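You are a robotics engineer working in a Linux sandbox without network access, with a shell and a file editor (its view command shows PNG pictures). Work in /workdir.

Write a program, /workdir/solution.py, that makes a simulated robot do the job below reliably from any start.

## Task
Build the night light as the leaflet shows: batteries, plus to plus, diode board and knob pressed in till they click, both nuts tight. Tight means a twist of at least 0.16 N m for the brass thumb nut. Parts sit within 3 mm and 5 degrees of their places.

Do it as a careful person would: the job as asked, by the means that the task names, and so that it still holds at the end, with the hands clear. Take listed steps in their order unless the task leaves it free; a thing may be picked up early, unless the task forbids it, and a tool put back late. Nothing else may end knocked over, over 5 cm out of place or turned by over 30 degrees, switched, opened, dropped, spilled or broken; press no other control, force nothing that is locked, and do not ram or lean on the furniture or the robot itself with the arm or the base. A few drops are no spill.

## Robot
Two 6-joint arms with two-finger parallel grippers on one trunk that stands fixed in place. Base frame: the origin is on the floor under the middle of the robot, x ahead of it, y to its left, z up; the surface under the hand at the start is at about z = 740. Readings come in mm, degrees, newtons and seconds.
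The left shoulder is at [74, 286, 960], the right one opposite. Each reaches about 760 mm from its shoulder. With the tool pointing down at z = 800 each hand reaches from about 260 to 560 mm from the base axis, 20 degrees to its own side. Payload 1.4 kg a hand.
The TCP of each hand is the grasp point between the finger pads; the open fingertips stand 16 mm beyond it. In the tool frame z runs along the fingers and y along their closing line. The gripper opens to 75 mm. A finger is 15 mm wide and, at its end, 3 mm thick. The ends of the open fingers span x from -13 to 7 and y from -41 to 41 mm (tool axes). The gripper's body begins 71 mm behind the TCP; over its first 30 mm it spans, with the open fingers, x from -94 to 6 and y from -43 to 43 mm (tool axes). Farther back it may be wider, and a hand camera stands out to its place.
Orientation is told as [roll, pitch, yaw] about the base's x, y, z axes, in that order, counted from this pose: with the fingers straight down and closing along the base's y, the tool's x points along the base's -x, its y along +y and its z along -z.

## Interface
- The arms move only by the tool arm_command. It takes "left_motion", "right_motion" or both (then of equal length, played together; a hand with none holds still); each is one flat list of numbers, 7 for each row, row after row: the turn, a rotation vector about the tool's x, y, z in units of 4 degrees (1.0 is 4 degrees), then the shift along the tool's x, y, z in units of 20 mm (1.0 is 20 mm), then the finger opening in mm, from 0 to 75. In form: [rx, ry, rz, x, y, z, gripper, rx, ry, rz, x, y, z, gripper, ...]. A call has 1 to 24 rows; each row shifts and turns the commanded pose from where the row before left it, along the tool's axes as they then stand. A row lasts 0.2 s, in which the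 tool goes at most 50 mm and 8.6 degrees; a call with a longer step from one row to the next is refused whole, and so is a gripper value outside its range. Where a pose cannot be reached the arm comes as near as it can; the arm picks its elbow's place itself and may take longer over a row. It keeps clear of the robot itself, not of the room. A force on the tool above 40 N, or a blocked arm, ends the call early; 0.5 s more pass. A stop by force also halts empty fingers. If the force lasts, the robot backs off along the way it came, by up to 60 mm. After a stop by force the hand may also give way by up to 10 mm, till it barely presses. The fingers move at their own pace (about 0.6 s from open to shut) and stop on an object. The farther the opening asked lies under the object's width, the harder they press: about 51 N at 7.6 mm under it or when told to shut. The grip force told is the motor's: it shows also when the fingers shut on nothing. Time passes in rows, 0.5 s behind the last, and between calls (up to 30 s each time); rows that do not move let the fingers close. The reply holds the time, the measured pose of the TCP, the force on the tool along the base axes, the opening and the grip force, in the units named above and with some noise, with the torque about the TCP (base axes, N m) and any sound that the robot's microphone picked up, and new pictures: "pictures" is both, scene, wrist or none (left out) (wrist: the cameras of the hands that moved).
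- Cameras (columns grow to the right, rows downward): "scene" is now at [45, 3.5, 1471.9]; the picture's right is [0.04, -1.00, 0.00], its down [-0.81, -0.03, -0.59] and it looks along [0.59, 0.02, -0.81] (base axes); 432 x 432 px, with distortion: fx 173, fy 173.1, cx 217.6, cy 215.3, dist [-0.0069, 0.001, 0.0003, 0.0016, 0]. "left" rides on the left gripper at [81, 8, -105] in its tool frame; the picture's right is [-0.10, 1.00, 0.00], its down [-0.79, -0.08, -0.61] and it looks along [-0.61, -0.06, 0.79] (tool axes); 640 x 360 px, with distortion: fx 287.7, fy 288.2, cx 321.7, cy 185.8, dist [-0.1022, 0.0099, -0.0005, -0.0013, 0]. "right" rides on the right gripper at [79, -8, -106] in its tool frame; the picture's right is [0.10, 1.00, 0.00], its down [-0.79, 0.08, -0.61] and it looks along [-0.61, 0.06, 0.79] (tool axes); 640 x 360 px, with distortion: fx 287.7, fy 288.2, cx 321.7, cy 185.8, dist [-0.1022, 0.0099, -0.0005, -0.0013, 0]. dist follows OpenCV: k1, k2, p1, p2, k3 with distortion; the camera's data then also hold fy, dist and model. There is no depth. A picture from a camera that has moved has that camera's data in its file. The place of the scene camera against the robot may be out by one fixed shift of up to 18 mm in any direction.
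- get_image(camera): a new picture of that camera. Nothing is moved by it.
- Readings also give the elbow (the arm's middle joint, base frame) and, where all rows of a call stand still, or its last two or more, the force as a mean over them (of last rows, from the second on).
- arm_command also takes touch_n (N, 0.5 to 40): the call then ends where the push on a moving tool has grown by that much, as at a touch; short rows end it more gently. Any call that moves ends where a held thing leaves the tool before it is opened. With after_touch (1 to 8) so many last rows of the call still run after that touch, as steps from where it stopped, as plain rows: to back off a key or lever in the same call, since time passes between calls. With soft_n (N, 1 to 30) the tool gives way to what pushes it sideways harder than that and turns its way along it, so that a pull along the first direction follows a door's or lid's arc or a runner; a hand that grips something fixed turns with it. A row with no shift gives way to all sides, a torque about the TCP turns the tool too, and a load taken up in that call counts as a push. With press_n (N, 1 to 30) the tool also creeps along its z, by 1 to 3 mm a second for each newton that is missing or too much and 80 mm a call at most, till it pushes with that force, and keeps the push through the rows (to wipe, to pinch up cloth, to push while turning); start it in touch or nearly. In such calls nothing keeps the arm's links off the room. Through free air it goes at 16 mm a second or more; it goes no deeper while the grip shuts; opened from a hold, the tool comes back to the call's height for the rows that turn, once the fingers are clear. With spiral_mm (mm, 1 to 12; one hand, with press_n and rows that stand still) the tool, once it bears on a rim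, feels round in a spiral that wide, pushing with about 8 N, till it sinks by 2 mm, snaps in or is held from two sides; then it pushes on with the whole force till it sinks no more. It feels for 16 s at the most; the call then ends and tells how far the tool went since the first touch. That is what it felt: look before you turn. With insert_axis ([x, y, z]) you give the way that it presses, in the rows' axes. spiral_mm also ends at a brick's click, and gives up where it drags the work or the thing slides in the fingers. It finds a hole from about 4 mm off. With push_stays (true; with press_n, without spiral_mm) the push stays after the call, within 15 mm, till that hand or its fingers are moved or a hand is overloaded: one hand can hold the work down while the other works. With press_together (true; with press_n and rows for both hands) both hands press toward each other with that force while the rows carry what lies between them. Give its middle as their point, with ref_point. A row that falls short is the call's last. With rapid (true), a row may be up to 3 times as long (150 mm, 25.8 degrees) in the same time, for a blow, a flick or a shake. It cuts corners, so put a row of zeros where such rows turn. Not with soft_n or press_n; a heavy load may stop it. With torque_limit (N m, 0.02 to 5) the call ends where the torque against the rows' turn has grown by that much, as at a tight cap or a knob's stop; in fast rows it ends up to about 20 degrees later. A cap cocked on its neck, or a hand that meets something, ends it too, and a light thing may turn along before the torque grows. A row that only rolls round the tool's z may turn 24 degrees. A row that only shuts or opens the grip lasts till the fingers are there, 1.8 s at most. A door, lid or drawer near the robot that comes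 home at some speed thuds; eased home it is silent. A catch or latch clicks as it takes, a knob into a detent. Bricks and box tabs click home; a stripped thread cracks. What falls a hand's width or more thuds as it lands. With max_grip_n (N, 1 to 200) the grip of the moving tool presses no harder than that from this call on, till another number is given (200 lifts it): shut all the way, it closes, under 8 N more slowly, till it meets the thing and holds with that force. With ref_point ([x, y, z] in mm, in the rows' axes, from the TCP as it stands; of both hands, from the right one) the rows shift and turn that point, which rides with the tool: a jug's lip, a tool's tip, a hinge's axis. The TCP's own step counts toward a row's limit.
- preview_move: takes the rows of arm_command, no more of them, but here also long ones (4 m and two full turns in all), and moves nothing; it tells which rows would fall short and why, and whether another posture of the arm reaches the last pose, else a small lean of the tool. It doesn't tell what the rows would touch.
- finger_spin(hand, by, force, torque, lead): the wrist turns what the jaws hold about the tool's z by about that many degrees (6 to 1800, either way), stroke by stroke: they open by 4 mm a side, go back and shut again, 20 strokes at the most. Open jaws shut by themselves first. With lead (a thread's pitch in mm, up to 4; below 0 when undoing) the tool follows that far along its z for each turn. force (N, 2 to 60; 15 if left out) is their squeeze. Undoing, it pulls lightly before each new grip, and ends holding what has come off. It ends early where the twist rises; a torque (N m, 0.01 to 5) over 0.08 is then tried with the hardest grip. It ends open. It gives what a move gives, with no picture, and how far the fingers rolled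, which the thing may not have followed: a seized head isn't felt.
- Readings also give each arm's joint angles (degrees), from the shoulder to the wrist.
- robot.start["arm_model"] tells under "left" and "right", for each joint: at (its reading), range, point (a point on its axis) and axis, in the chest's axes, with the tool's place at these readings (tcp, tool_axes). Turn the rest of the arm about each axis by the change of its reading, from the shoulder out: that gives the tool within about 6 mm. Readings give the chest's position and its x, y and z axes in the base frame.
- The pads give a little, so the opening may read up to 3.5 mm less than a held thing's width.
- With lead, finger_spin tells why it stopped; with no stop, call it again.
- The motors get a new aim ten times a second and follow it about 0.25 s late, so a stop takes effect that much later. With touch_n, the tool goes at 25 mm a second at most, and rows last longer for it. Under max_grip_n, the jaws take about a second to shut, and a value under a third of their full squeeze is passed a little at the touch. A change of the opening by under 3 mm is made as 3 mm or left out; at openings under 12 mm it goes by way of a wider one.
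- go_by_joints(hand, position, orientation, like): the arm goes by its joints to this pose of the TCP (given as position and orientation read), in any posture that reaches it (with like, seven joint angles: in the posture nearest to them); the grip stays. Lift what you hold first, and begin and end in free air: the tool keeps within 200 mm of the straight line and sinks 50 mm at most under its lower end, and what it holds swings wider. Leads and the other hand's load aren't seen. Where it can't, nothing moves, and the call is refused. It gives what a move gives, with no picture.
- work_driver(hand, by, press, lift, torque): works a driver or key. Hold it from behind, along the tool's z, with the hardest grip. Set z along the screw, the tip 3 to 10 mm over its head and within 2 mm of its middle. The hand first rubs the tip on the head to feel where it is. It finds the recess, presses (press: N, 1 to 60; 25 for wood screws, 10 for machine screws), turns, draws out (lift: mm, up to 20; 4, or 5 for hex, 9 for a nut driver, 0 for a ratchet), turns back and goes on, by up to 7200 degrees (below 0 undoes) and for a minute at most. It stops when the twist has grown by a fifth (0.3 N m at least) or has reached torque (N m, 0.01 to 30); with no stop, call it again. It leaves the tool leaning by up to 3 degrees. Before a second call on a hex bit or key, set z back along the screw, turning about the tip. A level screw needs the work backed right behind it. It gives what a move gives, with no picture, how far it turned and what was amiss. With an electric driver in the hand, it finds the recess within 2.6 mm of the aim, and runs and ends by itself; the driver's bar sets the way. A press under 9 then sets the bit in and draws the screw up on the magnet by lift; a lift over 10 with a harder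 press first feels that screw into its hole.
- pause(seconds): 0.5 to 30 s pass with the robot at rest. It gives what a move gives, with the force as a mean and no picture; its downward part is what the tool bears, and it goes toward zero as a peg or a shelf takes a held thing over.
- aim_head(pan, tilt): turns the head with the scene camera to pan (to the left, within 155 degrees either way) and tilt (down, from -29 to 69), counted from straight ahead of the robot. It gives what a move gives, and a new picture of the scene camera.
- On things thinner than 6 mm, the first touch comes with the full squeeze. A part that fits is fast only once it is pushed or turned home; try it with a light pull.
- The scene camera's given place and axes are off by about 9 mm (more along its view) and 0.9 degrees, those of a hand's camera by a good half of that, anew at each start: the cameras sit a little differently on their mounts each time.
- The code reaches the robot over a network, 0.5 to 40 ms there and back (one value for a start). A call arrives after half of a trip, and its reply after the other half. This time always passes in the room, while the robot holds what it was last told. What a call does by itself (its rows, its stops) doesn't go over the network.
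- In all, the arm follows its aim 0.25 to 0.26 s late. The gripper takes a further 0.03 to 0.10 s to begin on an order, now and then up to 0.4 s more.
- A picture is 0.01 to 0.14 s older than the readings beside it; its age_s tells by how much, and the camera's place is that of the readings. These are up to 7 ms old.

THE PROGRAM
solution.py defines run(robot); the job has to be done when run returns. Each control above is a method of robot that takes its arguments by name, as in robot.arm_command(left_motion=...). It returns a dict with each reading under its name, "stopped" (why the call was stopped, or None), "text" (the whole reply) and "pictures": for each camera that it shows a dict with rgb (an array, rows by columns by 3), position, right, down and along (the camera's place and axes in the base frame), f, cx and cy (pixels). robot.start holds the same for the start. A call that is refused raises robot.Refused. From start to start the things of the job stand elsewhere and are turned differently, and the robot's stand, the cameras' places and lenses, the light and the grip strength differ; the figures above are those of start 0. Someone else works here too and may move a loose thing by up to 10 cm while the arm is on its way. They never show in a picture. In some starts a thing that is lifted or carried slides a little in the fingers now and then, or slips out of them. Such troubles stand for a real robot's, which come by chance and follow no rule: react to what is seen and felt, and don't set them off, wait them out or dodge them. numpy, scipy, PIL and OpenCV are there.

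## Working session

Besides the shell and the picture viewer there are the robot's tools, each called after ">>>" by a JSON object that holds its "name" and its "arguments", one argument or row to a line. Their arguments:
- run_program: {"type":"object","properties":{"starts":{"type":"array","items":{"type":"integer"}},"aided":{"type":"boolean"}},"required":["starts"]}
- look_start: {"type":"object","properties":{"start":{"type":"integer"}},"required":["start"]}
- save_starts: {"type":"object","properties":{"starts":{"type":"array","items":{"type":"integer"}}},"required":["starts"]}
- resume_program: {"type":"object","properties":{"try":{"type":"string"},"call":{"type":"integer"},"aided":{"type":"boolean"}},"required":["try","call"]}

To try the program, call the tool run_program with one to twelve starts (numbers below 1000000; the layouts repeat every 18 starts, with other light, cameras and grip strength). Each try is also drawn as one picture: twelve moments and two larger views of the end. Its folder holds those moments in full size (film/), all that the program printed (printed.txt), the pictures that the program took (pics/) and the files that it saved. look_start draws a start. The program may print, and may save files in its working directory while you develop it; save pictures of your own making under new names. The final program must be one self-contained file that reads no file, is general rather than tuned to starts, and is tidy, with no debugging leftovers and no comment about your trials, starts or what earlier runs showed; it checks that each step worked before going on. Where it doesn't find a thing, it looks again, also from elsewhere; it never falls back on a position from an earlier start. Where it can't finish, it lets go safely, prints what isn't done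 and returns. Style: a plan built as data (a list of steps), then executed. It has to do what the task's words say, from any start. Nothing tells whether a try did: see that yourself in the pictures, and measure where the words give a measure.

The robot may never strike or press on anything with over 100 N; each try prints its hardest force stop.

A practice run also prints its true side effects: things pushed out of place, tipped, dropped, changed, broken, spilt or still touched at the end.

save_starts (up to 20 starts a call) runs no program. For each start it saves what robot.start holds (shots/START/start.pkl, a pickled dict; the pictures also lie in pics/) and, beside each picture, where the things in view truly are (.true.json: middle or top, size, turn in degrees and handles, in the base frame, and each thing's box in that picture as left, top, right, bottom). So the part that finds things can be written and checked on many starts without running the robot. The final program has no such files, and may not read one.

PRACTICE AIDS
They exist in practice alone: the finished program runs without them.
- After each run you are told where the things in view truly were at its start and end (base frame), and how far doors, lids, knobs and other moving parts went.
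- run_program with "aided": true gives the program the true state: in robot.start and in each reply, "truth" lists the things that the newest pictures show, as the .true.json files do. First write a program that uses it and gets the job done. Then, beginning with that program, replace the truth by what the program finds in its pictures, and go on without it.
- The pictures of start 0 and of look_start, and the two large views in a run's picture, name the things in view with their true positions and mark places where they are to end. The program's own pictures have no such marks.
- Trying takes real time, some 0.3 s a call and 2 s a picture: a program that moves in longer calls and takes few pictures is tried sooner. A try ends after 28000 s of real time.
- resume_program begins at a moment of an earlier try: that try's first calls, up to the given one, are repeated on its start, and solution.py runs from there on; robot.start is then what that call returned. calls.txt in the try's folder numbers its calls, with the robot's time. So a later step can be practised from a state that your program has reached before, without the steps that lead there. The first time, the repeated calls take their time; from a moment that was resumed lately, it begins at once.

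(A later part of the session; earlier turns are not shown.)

```bash
cd /workdir; cat src/m4_belief.py
```

```text
# ------------------------------------------------------------------ belief

class Belief:
    """Error-state Kalman filter. Its members own a slice of the state each."""

    SIZE = 200

    def __init__(self):
        self.P = np.zeros((self.SIZE, self.SIZE))
        self.members, self.used = [], 0

    def enrol(self, member, count):
        self.members.append(member)
        self.used += count
        return slice(self.used - count, self.used)

    def reset(self, slot, covariance):
        self.P[slot, :] = self.P[:, slot] = 0
        self.P[slot, slot] = covariance

    @contextlib.contextmanager
    def supposing(self):
        """Whatever is learnt within this context is forgotten after it."""
        saved = [(owner, {name: value.copy() if isinstance(value, np.ndarray) else value for name, value in vars(owner).items()})
                 for owner in (self, *self.members)]
        yield
        for owner, state in saved:
            vars(owner).update(state)

    def absorb(self, linearise, information, gradient):
        """Takes in a quadratic cost on a deviation; linearise() gives the deviation and its Jacobian."""
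        total = np.zeros(self.SIZE)
        for _ in range(3):
            deviation, A = linearise()
            gain = self.P @ A.T @ np.linalg.inv(np.eye(len(A)) + information @ A @ self.P @ A.T)
            step = -gain @ (gradient + information @ (deviation - A @ total)) - total
            total += step
            for member in self.members:
                member.correct(step[member.slot])
        self.P -= gain @ information @ A @ self.P
        self.P = (self.P + self.P.T) / 2


class Thing:
    """A thing whose pose is known relative to its holder: an arm, another thing or the room."""

    def __init__(self, belief, kind):
        self.belief, self.kind, self.name = belief, kind, kind.name
        self.holder, self.local, self.known = None, np.eye(4), False
        self.slot = belief.enrol(self, 6)

    @property
    def pose(self):
        return self.local if self.holder is None else self.holder.pose @ self.local

    @property
    def position(self):
        return self.pose[:3, 3]

    def correct(self, step):
        self.local = self.local @ from_twist(step)

    def twists(self):
        """How the state's errors move the thing in the room."""
        out = np.zeros((6, Belief.SIZE)) if self.holder is None else self.holder.twists()
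        out[:, self.slot] += adjoint(self.pose)
        return out

    def noise(self, sigma, frame):
        A = adjoint(inverse(self.pose) @ (pose(self.position) if frame is None else frame)) * sigma
        if self.kind.spins is not None:
            A[3 + self.kind.spins] = 0
        return A @ A.T

    def put(self, T, sigma, holder=None, frame=None):
        """Sets the pose, with errors sigma in the given frame (the room's axes by default)."""
        self.holder, self.known = holder, True
        self.local = T if holder is None else inverse(holder.pose) @ T
        self.belief.reset(self.slot, self.noise(sigma, frame))

    def forget(self):
        """Leaves the pose as a mere hint of where to look."""
        self.local, self.holder, self.known = self.pose, None, False

    def loosen(self, sigma, frame=None):
        self.belief.P[self.slot, self.slot] += self.noise(sigma, frame)


def camera_pose(picture):
    left, _, right = np.linalg.svd(np.array([picture[k] for k in ("right", "down", "along")]).T)
    T = pose(picture["position"])
    T[:3, :3] = left @ right
    return T


class ArmModel:
    """Where an arm's tool and camera truly are, given the motors' readings."""

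    OFFSET, SAG, MOUNT, LENS, SLACK, STANCE = (slice(a, b) for a, b in itertools.pairwise((0, 6, 10, 16, 19, 25, 31)))
    SIGMA = np.array([0.5, 0.25, 0.2, 2.7, 1.8, 2.7, 0.03, 0.06, 0.25, 0.3, 3, 3, 6, 0.5, 0.4, 0.4, 0.4, 1.5, 1.5])
    SLACK_SIGMA = np.array([0.13, 0.08, 0.1, 0.13, 0.13, 0.13])
    BACKLASH = np.array([0.17, 0.07, 0.05, 0.11, 0.12, 0.11])

    def __init__(self, belief, side, reply, picture):
        self.belief, self.side, self.sign = belief, side, 1 if side == "left" else -1
        self.slot, self.errors = belief.enrol(self, 31), np.zeros(31)
        self.errors[self.SAG] = 0.05, 0.1, 0.8, 0.5
        # However far the joints are off, the tool's place reads about right in the middle of the arm's range.
        self.middle = at(400, 300 * self.sign, 850)
        home = joints_for(self.sign, self.middle @ DOWN)
        tool, points, axes = chain(self.sign, home)
        self.errors[self.STANCE] = *(tool - chain(self.sign, home + self.bias(home))[0])[:3, 3], 0, -0.55, 0
        spread = np.eye(31)
        spread[self.STANCE][:3, self.OFFSET] = -RAD * np.cross(axes, tool[:3, 3] - points).T
        spread *= np.r_[self.SIGMA, self.SLACK_SIGMA, 1.5, 1.5, 1.5, 0.2, 0.3, 0]
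        belief.reset(self.slot, spread @ spread.T)
        self.mount = inverse(read_pose(reply, side)) @ camera_pose(picture)
        self.motors = read_motors(reply, side, self.sign)
        self.lag, self.opening = np.zeros(6), reply[side + "_opening"]

    def correct(self, step):
        self.errors += step

    def bias(self, motors):
        """True joint angles less the motors' angles, apart from the backlash."""
        out = self.errors[self.OFFSET] + self.errors[self.SLACK]
        out[1:5] += self.errors[self.SAG] * weight_torques(self.sign, motors)
        return out

    @property
    def stance(self):
        """How the whole arm is displaced."""
        return self.middle @ from_twist(self.errors[self.STANCE]) @ inverse(self.middle)

    def chain(self, joints):
        """The tool's pose and the joints' points and axes, for true joint angles."""
        (tool, points, axes), T = chain(self.sign, joints), self.stance
        return T @ tool, moved(T, points), axes @ T[:3, :3].T

    def joints_for(self, T):
        """True joint angles for tool poses."""
        return joints_for(self.sign, inverse(self.stance) @ T)

    @property
    def joints(self):
        return self.motors + self.bias(self.motors) - self.BACKLASH * self.lag

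    @property
    def pose(self):
        return self.chain(self.joints)[0]

    @property
    def eye(self):
        """The camera's pose in the tool's frame."""
        return self.mount @ from_twist(self.errors[self.MOUNT])

    @property
    def camera(self):
        return self.pose @ self.eye

    @property
    def lens(self):
        return self.errors[self.LENS]

    def twists(self):
        _, points, axes = self.chain(self.joints)
        screws = np.c_[RAD * np.cross(points, axes), axes].T
        out = np.zeros((6, Belief.SIZE))
        own = out[:, self.slot]
        own[:, self.OFFSET] = own[:, self.SLACK] = screws
        own[:, self.SAG] = screws[:, 1:5] * weight_torques(self.sign, self.motors)
        own[:, self.STANCE] = adjoint(self.middle)
        return out

    def camera_twists(self):
        """How the state's errors move the camera and change its lens."""
        out = np.r_[self.twists(), np.zeros((3, Belief.SIZE))]
        own = out[:, self.slot]
        own[:6, self.MOUNT] = adjoint(self.camera)
        own[6:, self.LENS] = np.eye(3)
        return out

    def strain(self, degrees):
        """Allows for the arm having been bent by a load."""
        index = np.arange(Belief.SIZE)[self.slot][self.SLACK]
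        self.belief.P[index, index] += degrees ** 2

    def take_reading(self, reply, command=None):
        """Follows the motors; the play in a joint is partly drawn anew when it moves."""
        motors = read_motors(reply, self.side, self.sign)
        travel = abs(motors - self.motors)
        self.lag = np.clip(self.lag + np.where(travel > 0.08, motors - self.motors, 0) / 0.2, -1, 1)
        if command is not None:
            self.lag = np.where(travel > 1, np.clip((command - motors) * 2, -1, 1), self.lag)
        keep = np.exp(-travel.max() / 25) * np.where(travel > 0.08, 0.9, 0.99)
        index = np.arange(Belief.SIZE)[self.slot][self.SLACK]
        self.errors[self.SLACK] *= keep
        P = self.belief.P
        P[index, :] *= keep[:, None]
        P[:, index] *= keep
        P[index, index] += (1 - keep ** 2) * self.SLACK_SIGMA ** 2
        self.motors, self.opening = motors, reply[self.side + "_opening"]


# ------------------------------------------------------------------ vision

def sample(image, pixels, how=cv2.INTER_LINEAR):
    pixels = np.asarray(pixels, np.float32)
    flat = pixels.reshape(-1, pixels.shape[-2], 2)
    return cv2.remap(image, flat, None, how).reshape(pixels.shape[:-1] + image.shape[2:])


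def hidden(points, eye, T, solids, margin=-0.4):
    """Which points lie behind boxes, given in the frame T, as seen from the eye."""
    back = inverse(T)
    start = moved(back, points)[:, None]
    ray = moved(back, eye) - start
    ray = np.where(abs(ray) < 1e-9, 1e-9, ray)
    a, b = (solids[:, 0] - margin - start) / ray, (solids[:, 1] + margin - start) / ray
    enter, leave = np.minimum(a, b).max(2), np.maximum(a, b).min(2)
    return ((enter < leave) & (leave > 0.02) & (enter < 1)).any(1)


class Fingers:
    """An arm's fingers, as a thing of exactly known pose."""

    name = "fingers"

    def __init__(self, arm):
        edges = finger_edges(arm.opening)
        self.kind = Kind("fingers", [lambda eye: edges], [box((0, 0), (0, 0), (0, 0))])
        self.pose_of, self.twists = (lambda: arm.pose), arm.twists

    @property
    def pose(self):
        return self.pose_of()


class View:
    """One picture. It is valid until its camera moves."""

    def __init__(self, source, picture, things):
        self.source, self.picture, self.things = source, picture, things
        self.rgb = picture["rgb"]
        self.smooth = cv2.GaussianBlur(self.rgb.astype(np.float32), (0, 0), 0.8)
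        self.slopes = [cv2.Sobel(self.smooth, cv2.CV_32F, dx, 1 - dx, scale=1 / 8) for dx in (1, 0)]
        self.draw_mask()

    def draw_mask(self):
        """Marks the pixels that show the room rather than the gripper."""
        self.free = np.ones(self.rgb.shape[:2], np.uint8)
        if isinstance(self.source, ArmModel):
            body = np.array([(x, y, -56) for x in (-98, 7) for y in (-50, 0, 50)] + [(7, -50, -70), (7, 50, -70)])
            for corners in [body] + [c for way in (1, -1) for c in finger_corners(self.source.opening, way)]:
                pixels = self.project(moved(inverse(self.source.eye), corners))
                cv2.fillConvexPoly(self.free, cv2.convexHull(pixels.round().astype(np.int32)), 0)
            self.free[-60:] = 0
            self.free = cv2.erode(self.free, np.ones((9, 9)))

    def project(self, points, lens_change=0):
        """Pixels of points in the camera's frame."""
        zoom, right, down = self.source.lens + lens_change
        p = self.picture
        k1, k2, p1, p2, k3 = p["dist"]
        depth = np.maximum(points[..., 2], 0.45 * np.hypot(points[..., 0], points[..., 1]) + 1)
        x, y = points[..., 0] / depth, points[..., 1] / depth
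        r = x * x + y * y
        bend = 1 + r * (k1 + r * (k2 + r * k3))
        return np.stack([p["f"] * (1 + zoom / 100) * (x * bend + 2 * p1 * x * y + p2 * (r + 2 * x * x)) + p["cx"] + right,
                         p["fy"] * (1 + zoom / 100) * (y * bend + 2 * p2 * x * y + p1 * (r + 2 * y * y)) + p["cy"] + down], -1)

    def pixels(self, points):
        return self.project(moved(inverse(self.source.camera), points))

    def shows(self, pixels, margin=4):
        return ((pixels > margin) & (pixels < np.array(self.free.shape[::-1]) - 1 - margin)).all(-1)

    def open_to(self, points, but=None):
        """Which points of the room are in plain sight."""
        pixels = self.pixels(points)
        good = self.shows(pixels)
        good[good] = self.free[tuple(pixels[good].round().astype(int).T[::-1])] > 0
        eye = self.source.camera[:3, 3]
        for other in self.things:
            if other.known and other is not but and good.any():
                margin = 1.3 if other.holder is self.source else -0.4
                good[good] = ~hidden(points[good], eye, other.pose, other.kind.solids, margin)
        return good

    def visible_edges(self, thing, relative):
        eye = inverse(relative)[:3, 3]
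        edges = thing.kind.edges(eye)
        if not isinstance(thing, Fingers):
            edges = edges[self.open_to(moved(self.source.camera @ relative, edges[:, :3]), but=thing)]
            if thing.kind.boxy:
                edges = edges[~hidden(edges[:, :3], eye, np.eye(4), thing.kind.solids)]
        return edges

    def prominence(self, thing):
        """How much of a thing shows, and from how near."""
        relative = inverse(self.source.camera) @ thing.pose
        return len(self.visible_edges(thing, relative)) / np.linalg.norm(relative[:3, 3])

    def outline(self, edges, relative, lens_change):
        """Pixels of edge samples and their outward normals in the picture."""
        here, ahead, outside = (self.project(moved(relative, edges[:, :3] + 0.05 * step), lens_change)
                                for step in (0, edges[:, 3:6], edges[:, 6:9]))
        normals = unit((ahead - here)[:, ::-1] * (1, -1))
        return here, normals * np.where((normals * (outside - here)).sum(1) < 0, -1, 1)[:, None]

    def contrast(self, pixels, normals, colours, how=cv2.INTER_LINEAR):
        """How steeply the colours fall off along the normals."""
        return -sum((sample(slope, pixels, how) * colours).sum(-1) * normals[..., k] for k, slope in enumerate(self.slopes))

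    def slide(self, pixels, normals, colours, reach, swing):
        """Shifts and turns an outline in the picture to where it meets the most contrast."""
        pick = slice(None, None, 1 + len(pixels) // 120)
        centre = pixels.mean(0)
        radius = np.linalg.norm(pixels - centre, axis=1).max()
        steps = np.arange(-int(reach / 2), int(reach / 2) + 1) * 2.0
        shifts = np.stack(np.meshgrid(steps, steps), -1).reshape(-1, 1, 2)
        best, count = (-np.inf, pixels), min(6, int(swing * RAD * radius / 3))
        for angle in np.arange(-count, count + 1) * swing / max(count, 1):
            placed = (pixels - centre) @ rz(angle)[:2, :2].T + centre
            score = np.clip(self.contrast(placed[pick] + shifts, normals[pick], colours[pick]), -3, 7).mean(1)
            score -= 0.3 * ((shifts ** 2).sum((1, 2)) / reach ** 2 + (angle / swing) ** 2)
            if score.max() > best[0]:
                best = score.max(), placed + shifts[score.argmax()]
        return best[1]

    def snap(self, pixels, normals, colours, reach):
        """The nearest strong edge along each normal, and its strength."""
        offsets = np.arange(-reach - 0.5, reach + 0.6, 0.5)
        slope = self.contrast(pixels[:, None] + normals[:, None] * offsets[:, None],
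                              normals[:, None], colours[:, None], cv2.INTER_CUBIC)
        before, mid, after = slope[:, :-2], slope[:, 1:-1], slope[:, 2:]
        peaks = np.where((mid >= before) & (mid > after), mid, 0) * np.exp(-0.5 * (offsets[1:-1] / reach) ** 2)
        k = np.arange(len(pixels)), peaks.argmax(1)
        offset = offsets[1:-1][k[1]] + 0.25 * (before[k] - after[k]) / np.minimum(before[k] - 2 * mid[k] + after[k], -1e-6)
        return pixels + normals * np.clip(offset, -reach - 1, reach + 1)[:, None], peaks[k]

    def relation(self, thing):
        """The thing's pose in the camera, and how the state's errors change it and the lens."""
        A = self.source.camera_twists()
        A[:6] = adjoint(inverse(thing.pose)) @ (thing.twists() - A[:6])
        return inverse(self.source.camera) @ thing.pose, A

    def fit(self, thing):
        """Fits a thing's edges near where it is believed to be; None if too little of it shows."""
        start, A = self.relation(thing)
        prior = 2 * A @ self.source.belief.P @ A.T
        edges = self.visible_edges(thing, start)
        if len(edges) < 14:
            return None

        def distances(change, points, targets, normals):
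            def across(c):
                return ((self.project(moved(start @ from_twist(c), points), c[6:]) - targets) * normals).sum(1)
            errors = across(change)
            return errors, np.array([(across(change + 1e-3 * e) - errors) / 1e-3 for e in np.eye(9)]).T

        change = np.zeros(9)
        pixels, normals = self.outline(edges, start, 0)
        J = distances(change, edges[:, :3], pixels, normals)[1]
        spread = 2.2 * np.sqrt(((J @ prior) * J).sum(1).max())
        reaches = [r for r in (7, 4.5) if r < spread] + [3, 2]
        if spread > 6:
            reaches.insert(0, None)
        for reach in reaches:
            relative = start @ from_twist(change)
            edges = self.visible_edges(thing, relative)
            if len(edges) < 14:
                return None
            pixels, normals = self.outline(edges, relative, change[6:])
            if reach is None:
                swing = min(12.0, 2 * np.sqrt(np.diag(prior)[3:6].max())) + 0.1
                targets, trust = self.slide(pixels, normals, edges[:, 9:], min(spread, 50), swing), np.ones(len(edges))
            else:
                targets, strength = self.snap(pixels, normals, edges[:, 9:], reach)
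                trust = np.where(strength > 1.5, np.minimum(strength / 6, 1), 0)
            scale, bloat = 0.15 * (reach or 40) + 0.1, 0.0
            for _ in range(3):
                errors, J = distances(change, edges[:, :3], targets, normals)
                weights = trust / (1 + ((errors - bloat) / scale) ** 2) / (0.3 ** 2 * max(1, len(edges) / 40))
                # Blur moves all edges in or out by a common amount, which is left open.
                common = weights / (weights.sum() + 0.35 ** -2)
                weighted = J * weights[:, None] - np.outer(weights, common @ J)
                information, gradient = J.T @ weighted, errors @ weighted
                step = -prior @ np.linalg.solve(np.eye(9) + information @ prior, gradient - information @ change) - change
                change, gradient, errors = change + step, gradient + information @ step, errors + J @ step
                bloat = common @ errors
        matched = (trust > 0) & (abs(errors - bloat) < 0.8)
        # The model's size and squareness are only so good, which matters for small things.
        blur = 0.4 / np.linalg.norm(edges[:, :3] - edges[:, :3].mean(0), axis=1).max()
        depth = np.r_[inverse(relative)[:3, 3] * blur, np.zeros(6)]
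        flaws = np.outer(depth, depth) + np.diag(np.r_[[0.08] * 3, [0.3 * blur / RAD] * 3, 0, 0, 0] ** 2)
        soften = np.linalg.inv(np.eye(9) + information @ flaws)
        return Fit(start @ from_twist(change), self.source.lens + change[6:], soften @ information, soften @ gradient,
                   matched.mean(), matched.sum(), np.sqrt(max(-change @ gradient, 0)))

    def track(self, thing, slip=None, frame=None, least=0.55, only_slips=False):
        """Corrects the belief by this picture. True if the thing is there, False if not, None if out of sight.

        Where that explains the picture better, the thing is taken to have slipped, by about slip in the frame.
        """
        belief, best = self.source.belief, None
        before, seen = belief.P.copy(), None
        for scale in (0,) if slip is None else (0, 0.25, 1):
            if scale:
                thing.loosen(np.multiply(slip, scale), frame)
            found = self.fit(thing)
            if found:
                seen = False
                if found.surprise < 5 and (not best or found.beats(best[0])):
                    best = found, scale, belief.P.copy()
            belief.P[:] = before
            if best and best[0].share > 0.94:
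                break
        note(f"    [{CALLS[0]}] {thing.name} {bool(best and best[0].share >= least) or seen}", best and f"{best[0].share:.2f}/{best[0].count}/{best[0].surprise:.1f} slip {best[1]}", "" if best or not found else f"{found.share:.2f}/{found.count}/{found.surprise:.1f}")  # dbg
        if not best or best[0].share < least:
            return seen
        if best[1] or not only_slips:
            belief.P[:] = best[2]
            self.accept(thing, best[0])
        return True

    def accept(self, thing, found):
        def linearise():
            relative, A = self.relation(thing)
            return np.r_[to_twist(inverse(found.relative) @ relative), self.source.lens - found.lens], A
        self.source.belief.absorb(linearise, found.information, found.gradient)


class Fit:
    """The outcome of fitting an edge model: the pose in the camera and the cost around it."""

    def __init__(self, relative, lens, information, gradient, share, count, surprise):
        self.relative, self.lens, self.information, self.gradient = relative, lens, information, gradient
        self.share, self.count, self.surprise = share, count, surprise

    def beats(self, other):
        """Whether it matches clearly more edges than another fit, and leaves clearly fewer unmatched."""
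        return self.count > 1.04 * other.count + 3 and 1 - self.share < 0.75 * (1 - other.share)
```

```bash
cd /workdir; cat src/m5_arm.py src/m6_planner.py
```

```text
# -------------------------------------------------------------------- arms

class Arm(ArmModel):
    """Drives one arm in joint space, making up for its calibration errors and its friction."""

    def __init__(self, robot, belief, side):
        super().__init__(belief, side, robot.start, robot.start["pictures"][side])
        self.robot, self.reply = robot, robot.start
        self.command, self.grip, self.load, self.taken = self.motors.copy(), 75.0, None, None
        self.droop = np.array([0.0, -0.3, 0.25, -0.2, 0.0, 0.0])
        self.friction = np.array([0.35, 1.3, 0.9, 1.1, 1.15, 0.95])
        self.kick = np.array([self.friction * 1.5] * 2)
        self.heard, self.parked, self.grasp, self.way_out = "", False, None, UP

    def anchor(self):
        """Sets the robot's commanded pose anew, since it creeps off the sum of the rows. For free air only."""
        with contextlib.suppress(self.robot.Refused):
            self.reply = self.robot.go_by_joints(hand=self.side, like=list(self.reply[self.side + "_joint angles"]),
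                                                 **pose_reading(chain(self.sign, self.command)[0]))
            self.take_reading(self.reply)

    def motors_for(self, joints):
        return joints - self.bias(joints - self.errors[self.OFFSET])

    def room(self, T, sink=10.0, elbow=0.0):
        """Degrees left to a joint limit, the stand or a least elbow angle, at tool poses of any leading shape."""
        motors = self.joints_for(T) - self.bias(self.motors)
        return np.fmin(joint_room(motors), np.fmin(stand_gap(self.sign, motors, sink) / 2, motors[..., 2] - elbow))

    def play(self, commands, grip=None, picture=False, **options):
        """Sends joint commands as rows; one row each, unless the step is too long for one."""
        self.grip = self.grip if grip is None else float(np.clip(grip, 0, 75))
        rows, last, longest = [], self.command, 3 if options.get("rapid") else 1
        for command in np.clip(commands, JOINT_LOW - (5, 8, 12, 1.7, 5, 1.7), JOINT_HIGH + (5, 4, 5, 1.7, 5, 1.7)):
            for count in itertools.count(1):
                poses = chain(self.sign, np.linspace(last, command, count + 1))[0]
                steps = np.array([to_twist(inverse(a) @ b) for a, b in zip(poses, poses[1:])])
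                if (np.linalg.norm(steps.reshape(-1, 2, 3), axis=2) < np.array([48, 8.4]) * longest).all():
                    break
            rows += [[*(step[3:] / 4), *(step[:3] / 20), self.grip] for step in steps]
            last = command
        for first in range(0, len(rows), 24):
            motion = [float(v) for row in rows[first:first + 24] for v in row]
            shot = "wrist" if picture and first + 24 >= len(rows) else "none"
            self.reply = self.robot.arm_command(**{self.side + "_motion": motion}, pictures=shot, **options)
            self.heard += self.reply["text"]
            if self.reply["stopped"] or "out of reach" in self.reply["text"]:
                self.take_reading(self.reply)
                self.command = self.motors.copy()
                raise Trouble(f"the {self.side} arm has stopped short: {self.reply['stopped'] or 'out of reach'}")
        self.command = last
        self.take_reading(self.reply, self.command - self.droop)

    def follow(self, path, extra=0, learn=True, **options):
        """Follows true joint angles, leading each joint by its friction. Extra is added to the commands."""
        targets = np.array([self.motors_for(q) for q in path])
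        commands, last, way = [], self.motors - self.BACKLASH * self.lag, np.zeros(6)
        run = np.zeros(6)
        for target in targets:
            step = target - last
            moving = abs(step) > 0.06
            run = np.where(moving, np.where(step * way > 0, run, 0) + abs(step), run)
            way, last = np.where(moving, np.sign(step), way), np.where(moving, target, last)
            held = np.where(way == 0, self.motors, target + self.BACKLASH * way)
            commands.append(held + self.droop + self.friction * way)
        if self.load and self.load.kind in STAGES:
            extra = np.array([self.bearing(q, self.chain(q)[0][:3, 3], (0, 0, BASE_WEIGHT)) for q in path])
        commands = np.array(commands) + extra
        self.play([*commands, commands[-1]], **options)
        if learn:
            miss = np.where(run > 0.4, np.clip(held - self.motors, -0.8, 0.8), 0)
            self.droop += 0.5 * miss
            self.friction += 0.15 * miss * way

    def reaching(self, T):
        """True joint angles for tool poses that have to be within reach."""
        joints = self.joints_for(T)
        if joint_room(joints - self.bias(self.motors)).min() < -1.5:
            raise Trouble(f"the {self.side} arm does not reach that far")
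        return joints

    def straight(self, goal, step=10.0):
        """True joint angles along a straight line of the tool."""
        start = self.pose
        twist = to_twist(inverse(start) @ goal)
        count = int(max(np.linalg.norm(twist[:3]), np.linalg.norm(twist[3:]) * 4) / step) + 1
        return self.reaching(np.array([start @ from_twist(twist * (k + 1) / count) for k in range(count)]))

    def glide(self, goal, step=10.0, **options):
        self.follow(self.straight(goal, step), **options)

    def back_out(self):
        """Draws the hand out of whatever it is in."""
        goals = [shifted(self.pose, self.way_out * distance) for distance in (50, 30, 15)]
        goals, self.way_out = [goal for goal in goals if self.room(goal) > 0], UP
        if self.pose[2, 3] < TABLE_Z + 170:
            self.follow(self.straight(goals[0], 7) if goals else [self.joints - (0, 3, 0, 0, 0, 0)], learn=False)

    def resting(self):
        """The command under which the joints stay where they are without any strain."""
        return self.motors + self.droop

    def nudge(self, change, **options):
        """Moves joints by fractions of a degree with one short pulse, and learns how hard that has to be."""
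        way = np.sign(change) * (abs(change) > 0.035)
        size, index = np.minimum(abs(change), 0.6), ((way > 0).astype(int), np.arange(6))
        rest, before = self.resting(), self.motors
        self.play([rest + way * (self.kick[index] + 1.8 * size), rest], rapid=True, **options)
        self.kick[index] += abs(way) * 1.3 * np.clip(size - way * (self.motors - before), -0.3, 0.25)
        self.kick = np.clip(self.kick, 0.7 * self.friction, 2.6 * self.friction)

    def correction(self, points, targets, joints):
        """The change of some joints that takes points of the tool to targets, and the miss that would be left."""
        _, origins, axes = self.chain(self.joints)
        J = RAD * np.cross(axes, points[:, None] - origins).transpose(0, 2, 1) * np.isin(np.arange(6), joints)
        rise = float(1 in joints)
        A = np.r_[J[:, :2].reshape(-1, 6), rise * J[:, 2].mean(0)[None]]
        wanted = np.r_[(targets - points)[:, :2].ravel(), rise * (targets - points)[:, 2].mean()]
        change = np.linalg.solve(A.T @ A + np.diag([1e-3, 1e-3, 1e-3, 0.02, 0.02, 0.05]), A.T @ wanted)
        return change, np.linalg.norm(J[:, :2, 3:] @ change[3:], axis=1).max()

    def set_grip(self, opening, **options):
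        self.play([self.command] * 2, grip=opening, **options)

    def shut(self, force):
        """Shuts the fingers with at most so much force, and waits for them."""
        self.play([self.resting()] * 2, grip=0, max_grip_n=force)
        for _ in range(4):
            before = self.opening
            self.set_grip(0)
            if abs(before - self.opening) < 0.5 and self.reply[self.side + "_grip_force"] > min(force / 2, 20):
                break

    def holds(self):
        """Whether the shut fingers stand as far apart as the last grasp should leave them."""
        return abs(self.opening - self.grasp.width + 1) < min(3 + abs(self.grasp.lean) / 5, self.opening + 1)

    def bearing(self, joints, point, force):
        """What to add to the joint commands for the tool to press with a force at a point."""
        _, origins, axes = self.chain(joints)
        return (axes * np.cross(point - origins, force)).sum(1) / 1000 / STIFFNESS


# ---------------------------------------------------------------- planning

TIP = np.array([1.5, 0.0, 16.3])
RELAY_COST = 7.0
# How far the pane board is drawn when a pane stands beyond the reach of an upright hand.
DRAW = np.array([-40.0, 0.0, 0.0])
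STEADY_ELBOW = 33.0
# How far each finger may stand off a part on the way in, and what a narrow gap costs.
GAPS = np.array([(8, 0), (5, 1), (3.2, 3)])


def wall_kind(front, corners):
    """The space in which the leaflet may stand: behind a front line, except round the corners of things."""
    steps = [(corners[abs(corners[:, 1] - y) < 130, 0].max(initial=front), (y - 50, y + 50)) for y in range(-700, 701, 100)]
    return Kind("leaflet", [], [box((x + back, 1100), ys, (0, top)) for x, ys in steps for back, top in ((25, 60), (60, 400))])


def hand_spheres(opening):
    """Centres and radii of spheres that cover the hand, in the tool's frame."""
    spheres = []
    for z, back, thick in ((14.8, -3, 3), (9, -8, 4.2), (1, -15, 5.5), (-10, -25, 7.5), (-22, -36, 11), (-36, -50, 17)):
        radius = thick / 2
        for x in np.linspace(7 - radius, back + radius * 0.4, int((7 - back) / (thick + 1)) + 2):
            spheres += [(x, way * (opening / 2 + radius), z, radius) for way in (1, -1)]
    wide = max(50, opening / 2 + 28) - 17
    spheres += [(x, y, -66, 19) for x in (-82, -58, -34, -10) for y in np.linspace(-wide, wide, 5)]
    spheres += [(x, y, z, 8) for x in (-90, -1) for y in np.linspace(-42, 42, 7) for z in (-58, -76)]
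    spheres += [(-44, 0, z, 32) for z in (-100, -130)] + [(-44, 0, -180, 52), (80, 0, -107, 28), (30, 0, -118, 14)]
    return np.array(spheres)


def load_spheres(solids, in_tool, pitch=12):
    """Spheres that cover the boxes of a held part, in the tool's frame."""
    spheres = []
    for low, high in solids:
        radius = min(high - low) / 2
        ticks = [np.linspace(a + radius, b - radius, int((b - a - 2 * radius) / pitch + 0.99) + 1) for a, b in zip(low, high)]
        spheres += [(*moved(in_tool, p), radius) for p in itertools.product(*ticks)]
    return np.array(spheres)


def clearance(tools, spheres, things, table=True):
    """For each tool pose, the least gap between the spheres and the things or the table."""
    tools = np.reshape(tools, (-1, 4, 4))
    centres = spheres[:, :3] @ tools[:, :3, :3].transpose(0, 2, 1) + tools[:, None, :3, 3]
    gaps = centres[..., 2] - TABLE_Z if table else np.full(centres.shape[:2], 99.0)
    for thing in things:
        if thing.known:
            local = moved(inverse(thing.pose), centres)
            solids = thing.kind.solids
            near = np.maximum(thing.kind.low - local, local - thing.kind.high).max(-1) < spheres[:, 3] + 30
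            outside = np.maximum(solids[:, 0] - local[near][:, None], local[near][:, None] - solids[:, 1])
            gap = np.linalg.norm(np.maximum(outside, 0), axis=-1) + np.minimum(outside.max(-1), 0)
            gaps[near] = np.minimum(gaps[near], gap.min(-1, initial=99))
    return np.minimum((gaps - spheres[:, 3]).min(1), 30)


def between(start, goal, step=1.0):
    """Joint angles from one posture to another, about 30 mm or 7 degrees times step apart."""
    count = int((abs(goal - start) / (3.5, 4, 5, 6, 7, 7.5)).max() / step) + 1
    return np.linspace(start, goal, count + 1)[1:]


def raised(sign, joints, height, back=0):
    """A posture with the tool so much higher and farther back; it is drawn back more and tipped outward if need be."""
    tool = chain(sign, joints)[0]
    outward = unit((tool[:3, 3] - shoulder(sign)) * (1, 1, 0))
    for effort in range(12):
        T = shifted(tool, (0, 0, height) - outward * (back + 8 * effort))
        T[:3, :3] = pose(turn=np.cross(outward, (0, 0, 2.5 * effort)))[:3, :3] @ T[:3, :3]
        q = joints_for(sign, T)
        if joint_room(q) > 4:
            return q
    return joints


def lifts(sign, joints):
    """Postures over a posture, each with about its distance: raised, drawn back, or swung up about the shoulder."""
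    ways = ((30, 0), (70, 0), (120, 0), (180, 0), (120, 70), (160, 130))
    swung = [(9 * angle, joints - (0, angle, 0, 0, 0, 0)) for angle in (7, 13, 20)]
    return ([(0, joints)] + [(sum(way), raised(sign, joints, *way)) for way in ways]
            + [(height, q) for height, q in swung if q[1] > JOINT_LOW[1]])


def route(arm, goal, things):
    """A path of true joint angles to the goal that keeps the hand and its load clear."""
    spheres = hand_spheres(max(arm.opening, arm.grip))
    if arm.load:
        spheres = np.r_[spheres, load_spheres(arm.load.kind.solids, arm.load.local)]
        things = [thing for thing in things if arm.load not in (thing, thing.holder)]
    start = arm.joints
    ends = arm.chain(np.array([start, goal]))[0]
    end_gaps = clearance(ends, spheres, things)

    def spare(a, b):
        """By how much a leg exceeds the gap wanted, which grows with the distance from both ends."""
        path = between(a, b, 0.5)
        tools = arm.chain(path)[0]
        wanted = np.minimum(end_gaps - 2 + 0.2 * np.linalg.norm(tools[:, None, :3, 3] - ends[:, :3, 3], axis=2), 25).min(1)
        gaps, stand = clearance(tools, spheres, things), stand_gap(arm.sign, path - arm.bias(arm.motors), 8)
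        return min((gaps - wanted).min(), 7 * (gaps - np.minimum(wanted, 0)).min(), 5 * stand.min())
    ups, downs = ([(height, q, spare(end, q)) for height, q in lifts(arm.sign, end)] for end in (start, goal))
    best, corners = -15, None
    for (_, a, leaving), (_, b, arriving) in sorted(itertools.product(ups, downs), key=lambda pair: pair[0][0] + pair[1][0]):
        if best < min(leaving, arriving, 0) and (least := min(leaving, arriving, spare(a, b))) > best:
            best, corners = least, [start, a, b, goal]
    if not corners:
        raise Trouble(f"there is no free way for the {arm.side} arm")
    legs = [(a, b) for a, b in itertools.pairwise(corners) if abs(a - b).max() > 0.01] or [(start, goal)]
    return np.concatenate([between(a, b, 0.8 if arm.load else 1.0) for a, b in legs])


class Grasp:
    """A pose of the tool in a part's frame, with the part's width between the pads.

    The part is drawn out upward, or along the fingers if slanted. Only exact grasps serve to seat it.
    """

    def __init__(self, tip, yaw, tilt, width, cost=0.0, lean=0.0, exact=True, slanted=False):
        lifted = np.add(tip, (0, 0, 5.4 * abs(np.sin(tilt * RAD))))
        self.square = at(*lifted, yaw) @ DOWN @ ry(tilt) @ pose(-TIP)
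        self.tool = at(*lifted, yaw) @ rx(lean) @ DOWN @ ry(tilt) @ pose(-TIP)
        self.away = -self.tool[:3, 2] if slanted else UP
        self.width, self.exact, self.lean = width, exact, lean
        self.cost = cost + abs(tilt) / 12 + (tilt / 30) ** 2 + abs(lean) / 2

    def bearing(self, point):
        """The angle from the fingers' direction at which the hand's camera sees a point of the part."""
        x, _, z = moved(inverse(self.tool), point) - (80, 0, -105)
        return np.arctan2(-x, z) / RAD


@functools.cache
def grasps_for(kind, fine=False):
    """The ways in which a kind of part may be taken; for round parts in tight corners there are finer steps."""
    sides, tilts = (0, 180), (0, -10, 10, -20, 20, -30, 30, -40, 40)
    if kind in STAGES:
        return [Grasp((x, 0, SLATE_TOP + 1), yaw, tilt, 58, abs(x) / 10) for x in (0, -15, 15) for yaw in sides for tilt in tilts]
    if kind in LAYERS:
        grasps = [Grasp((x, 0, 2), yaw, tilt, 58, abs(x) / 40)
                  for x in (0, -40, 40, -55, 55, -70, 70, -85, 85, -100, 100) for yaw in sides for tilt in tilts]
        for grasp in grasps:
            bearing = min((grasp.bearing((x, 0, LAYER)) for x in (-POST_X, POST_X)), key=lambda angle: abs(angle - 28))
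            grasp.exact = 9 < bearing < 51 and abs(grasp.tool[0, 3]) < 95
            grasp.cost += 2.5 * (bearing > 35)
            if kind is TOP:
                # The plate hides the base, but for the end that the camera sees beyond it.
                grasp.cost += 0.4 * max(11 - min(grasp.bearing((x, 0, -45)) for x in (-125, 125)), 0)
        grasps += [Grasp((x, 0, 2), yaw, tilt, 58, 2 + abs(x) / 20, lean, exact=False)
                   for x in (0, -50, 50) for yaw in sides for tilt in tilts[:5] for lean in (-9, 9)]
        if kind is not TOP:
            grasps += [Grasp((x, y, 2), yaw, tilt, 25, 4 + abs(y) / 10, exact=False, slanted=True)
                       for x in (-104.5, 104.5) for y in (0, -12, 12) for yaw in (-90, 90) for tilt in tilts + (-50, 50)]
        return grasps
    if kind is DIODE:
        return [Grasp((x, 0, 4), yaw, tilt, 42, abs(x) / 10, exact=abs(x) < 20)
                for x in (0, -12, 12, -35, 35) for yaw in sides for tilt in tilts]
    if kind is BATTERY:
        return ([Grasp((x, 0, -3.5), yaw, tilt, 14, abs(x) / 20, exact=abs(x) < 18)
                 for x in (0, -13, 13, -20, 20) for yaw in sides for tilt in tilts]
                + [Grasp((0, 0, -4), yaw, tilt, 50, 1, exact=False) for yaw in (-90, 90) for tilt in tilts])
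    if kind in (NUT, KNOB):
        height, width, steepest = (4, 23.5, 0) if kind is NUT else (2.5, 20, 20)
        ways = (range(0, 360, 6), range(-42, 43, 3), (0, -9, 9, -18, 18)) if fine else (range(0, 360, 15), tilts, (0,))
        return [Grasp((0, 0, height + abs(lean) / 4), yaw, tilt, width, 0, lean, abs(tilt) <= steepest and not lean, abs(tilt) > 15)
                for yaw, tilt, lean in itertools.product(*ways)]
    grasps = [Grasp((x, 0, 0.72 * kind.high[2] - 3), yaw, tilt, 4, abs(x) / 10) for x in (0, -8, 8) for yaw in sides for tilt in tilts]
    for grasp in grasps:
        grasp.cost += 0.5 * max(10 - min(grasp.bearing((x, 0, 18)) for x in (-46, 46)), 0)
    return grasps + [Grasp((0, 0, kind.high[2] - 15), yaw, tilt, 4, lean=lean, exact=False)
                     for yaw in sides for tilt in tilts[:5] for lean in (-5, 5, -9, 9, -13, 13, -18, 18)]


def approach(grasps, distance, placing=False):
    """For each grasp, the tool's pose in the part's frame at a distance along its way in."""
    tools = np.array([grasp.square if placing else grasp.tool for grasp in grasps])
    return shifted(tools, distance * np.array([grasp.away for grasp in grasps]))


def reach_costs(arm, poses, grasps, placing, lift=28):
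    """For each pose of a part and each grasp, the cost of being near the arm's limits; infinite beyond them."""
    low, high = (np.reshape(poses, (-1, 1, 4, 4)) @ approach(grasps, distance, placing) for distance in (0, lift))
    room = np.minimum(arm.room(low, 50, STEADY_ELBOW) if placing else arm.room(low), arm.room(high))
    return np.where(room > 3, 0.3 * np.maximum(14 - room, 0), np.inf)


def nut_tool(place, yaws, height=0.0):
    """Tool poses that hold a nut at a height over its place, for places and yaws of any leading shape."""
    return place @ hinge((0, 0, height + 4.5), 2, np.asarray(yaws, float)) @ DOWN @ pose(-TIP)


def sweeps(arm, places, things=()):
    """For each place of a nut, the yaw from which the arm can turn it on, and by how many degrees."""
    yaws = np.arange(0, 360, 10)
    tools = nut_tool(places[:, None], yaws)
    free = arm.room(tools, 25, STEADY_ELBOW - 3) > 8
    if things:
        free &= clearance(tools, hand_spheres(44), things).reshape(free.shape) > 3
    run, runs = np.zeros(len(places)), []
    for column in np.tile(free, 2).T:
        run = (run + 1) * column
        runs.append(run)
    return np.argmax(runs, 0) * 10.0, np.clip(np.max(runs, 0) - 1, 0, 22) * 10


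def crowding(part_pose, grasps, placing, gap, things):
    """For each grasp, the cost of the open hand being near things on its way in; infinite if it hits them."""
    tools = part_pose @ np.stack([approach(grasps, distance, placing) for distance in (2.5, 14, 28)], 1)
    openings, spare = np.minimum([grasp.width + 2 * gap for grasp in grasps], 75), np.zeros(len(grasps))
    for opening in set(openings):
        spare[openings == opening] = clearance(tools[openings == opening], hand_spheres(opening), things).reshape(-1, 3).min(1)
    return np.where(spare < -3, np.inf, np.maximum(3 - spare, 0) + 6 * np.maximum(0.5 - spare, 0))


class Move:
    """One carry: who takes a part how, how wide the fingers open for it, and where it goes."""

    def __init__(self, arm, grasp, gap, goal, cost, final=True):
        self.arm, self.grasp, self.gap, self.goal, self.cost, self.final = arm, grasp, gap, goal, cost, final

    def likeness(self, grasp):
        """A cost for taking the part in much the same way again."""
        return 4.0 * np.exp(-(to_twist(inverse(self.grasp.tool) @ grasp.tool) ** 2).sum() / 25 ** 2)


class Planner:
    """Finds the carry that takes a part to one of its goals, or to a spot from which it can get there."""

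    def __init__(self, arms, part, things, failures=()):
        self.arms, self.part = arms, part
        self.others = [thing for thing in things if thing is not part]
        self.around, self.failures = things if part.kind in STAGES else self.others, failures
        self.rate(grasps_for(part.kind))
        if part.kind.spins == 2 and self.taking.min() > 6:
            self.rate(grasps_for(part.kind, fine=True))
            self.rate(grasps_for(part.kind) + [self.grasps[g] for g in self.taking.min(0).argsort()[:40]])

    def rate(self, grasps):
        """Works out the costs by arm and grasp of taking the part, and how wide the fingers open for each grasp."""
        part, self.grasps = self.part, grasps
        self.own, self.gaps = np.array([grasp.cost for grasp in grasps]), np.zeros(len(grasps))
        self.taking = np.array([reach_costs(arm, part.pose, grasps, False)[0] for arm in self.arms]) + self.own
        usable = np.flatnonzero(np.isfinite(self.taking).any(0))
        for chunk in np.array_split(usable, len(usable) // 500 + 1) if len(usable) else []:
            costs = [crowding(part.pose, [grasps[g] for g in chunk], False, gap, self.around) + extra for gap, extra in GAPS]
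            self.taking[:, chunk] += np.min(costs, 0)
            self.gaps[chunk] = GAPS[np.argmin(costs, 0), 0]
        for failure in self.failures:
            self.taking[self.arms.index(failure.arm), usable] += [failure.likeness(grasps[g]) for g in usable]

    def reach(self, poses, lift=28, exact=False):
        """Costs by arm, pose and grasp of holding the part there."""
        usable = np.flatnonzero([grasp.exact or not exact for grasp in self.grasps])
        costs = np.full((len(self.arms), len(poses), len(self.grasps)), np.inf)
        for arm, table in zip(self.arms, costs):
            table[:, usable] = reach_costs(arm, poses, [self.grasps[g] for g in usable], True, lift)
        return costs

    def estimate(self, goals, lift=28):
        """For each goal, roughly the cost of getting the part there, be it in one carry or in two."""
        costs = self.reach(goals, lift, True) + self.turning(goals)
        later = min(self.taking.min(), 30)
        if self.part.kind in PANES:
            later = np.array([reach_costs(arm, shifted(self.part.pose, DRAW), self.grasps, False)[0] for arm in self.arms])
        return (costs + np.minimum(self.taking, self.own + RELAY_COST + later)[:, None]).min((0, 2))

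    def turning(self, goals):
        """Costs by arm and goal of the strokes that a nut needs there."""
        if self.part.kind is not NUT:
            return 0
        spans = np.array([sweeps(arm, goals)[1] for arm in self.arms])[..., None]
        return np.where(spans >= 90, 1200 / np.maximum(spans, 1) - 5, np.inf)

    def placing(self, goals, lift):
        """Costs by arm, goal and grasp, with the clearance at the goals."""
        costs = self.reach(goals, lift, True) + self.turning(goals)
        for n, goal in enumerate(goals):
            usable = np.flatnonzero(np.isfinite(costs[:, n]).any(0))
            if len(usable):
                costs[:, n, usable] += crowding(goal, [self.grasps[g] for g in usable], True, 2, self.others)
        return costs

    def move(self, costs, goals, final):
        a, n, g = np.unravel_index(costs.argmin(), costs.shape)
        return Move(self.arms[a], self.grasps[g], self.gaps[g], goals[n], costs[a, n, g], final)

    def plan(self, goals, lift, spots):
        """Spots is called for the poses in which the part could be laid down on the way."""
        placing = self.placing(goals, lift)
        best = self.move(self.taking[:, None] + placing, goals, True)
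        if self.part.kind in PANES:
            if not np.isfinite(best.cost):
                best = self.move(self.taking[:, None], shifted(self.part.pose, DRAW)[None], False)
        elif best.cost > RELAY_COST:
            spots = spots()
            reach = self.reach(spots)
            first = self.taking[:, None] + reach
            second = (reach + self.own + placing.min(1)[:, None]).min((0, 2))
            detour = np.linalg.norm(spots[:, :3, 3] - (self.part.position + goals[0][:3, 3]) / 2, axis=1) / 200
            totals = first.min((0, 2)) + second + detour + RELAY_COST
            for n in totals.argsort()[:200]:
                if not totals[n] < best.cost:
                    break
                move = self.move(first[:, n:n + 1], spots[n:n + 1], False)
                if crowding(spots[n], [move.grasp], True, 5, self.others)[0] < 1:
                    best, best.cost = move, totals[n]
        if not np.isfinite(best.cost):
            raise Trouble(f"no arm can take the {self.part.name} to its place")
        return best
```

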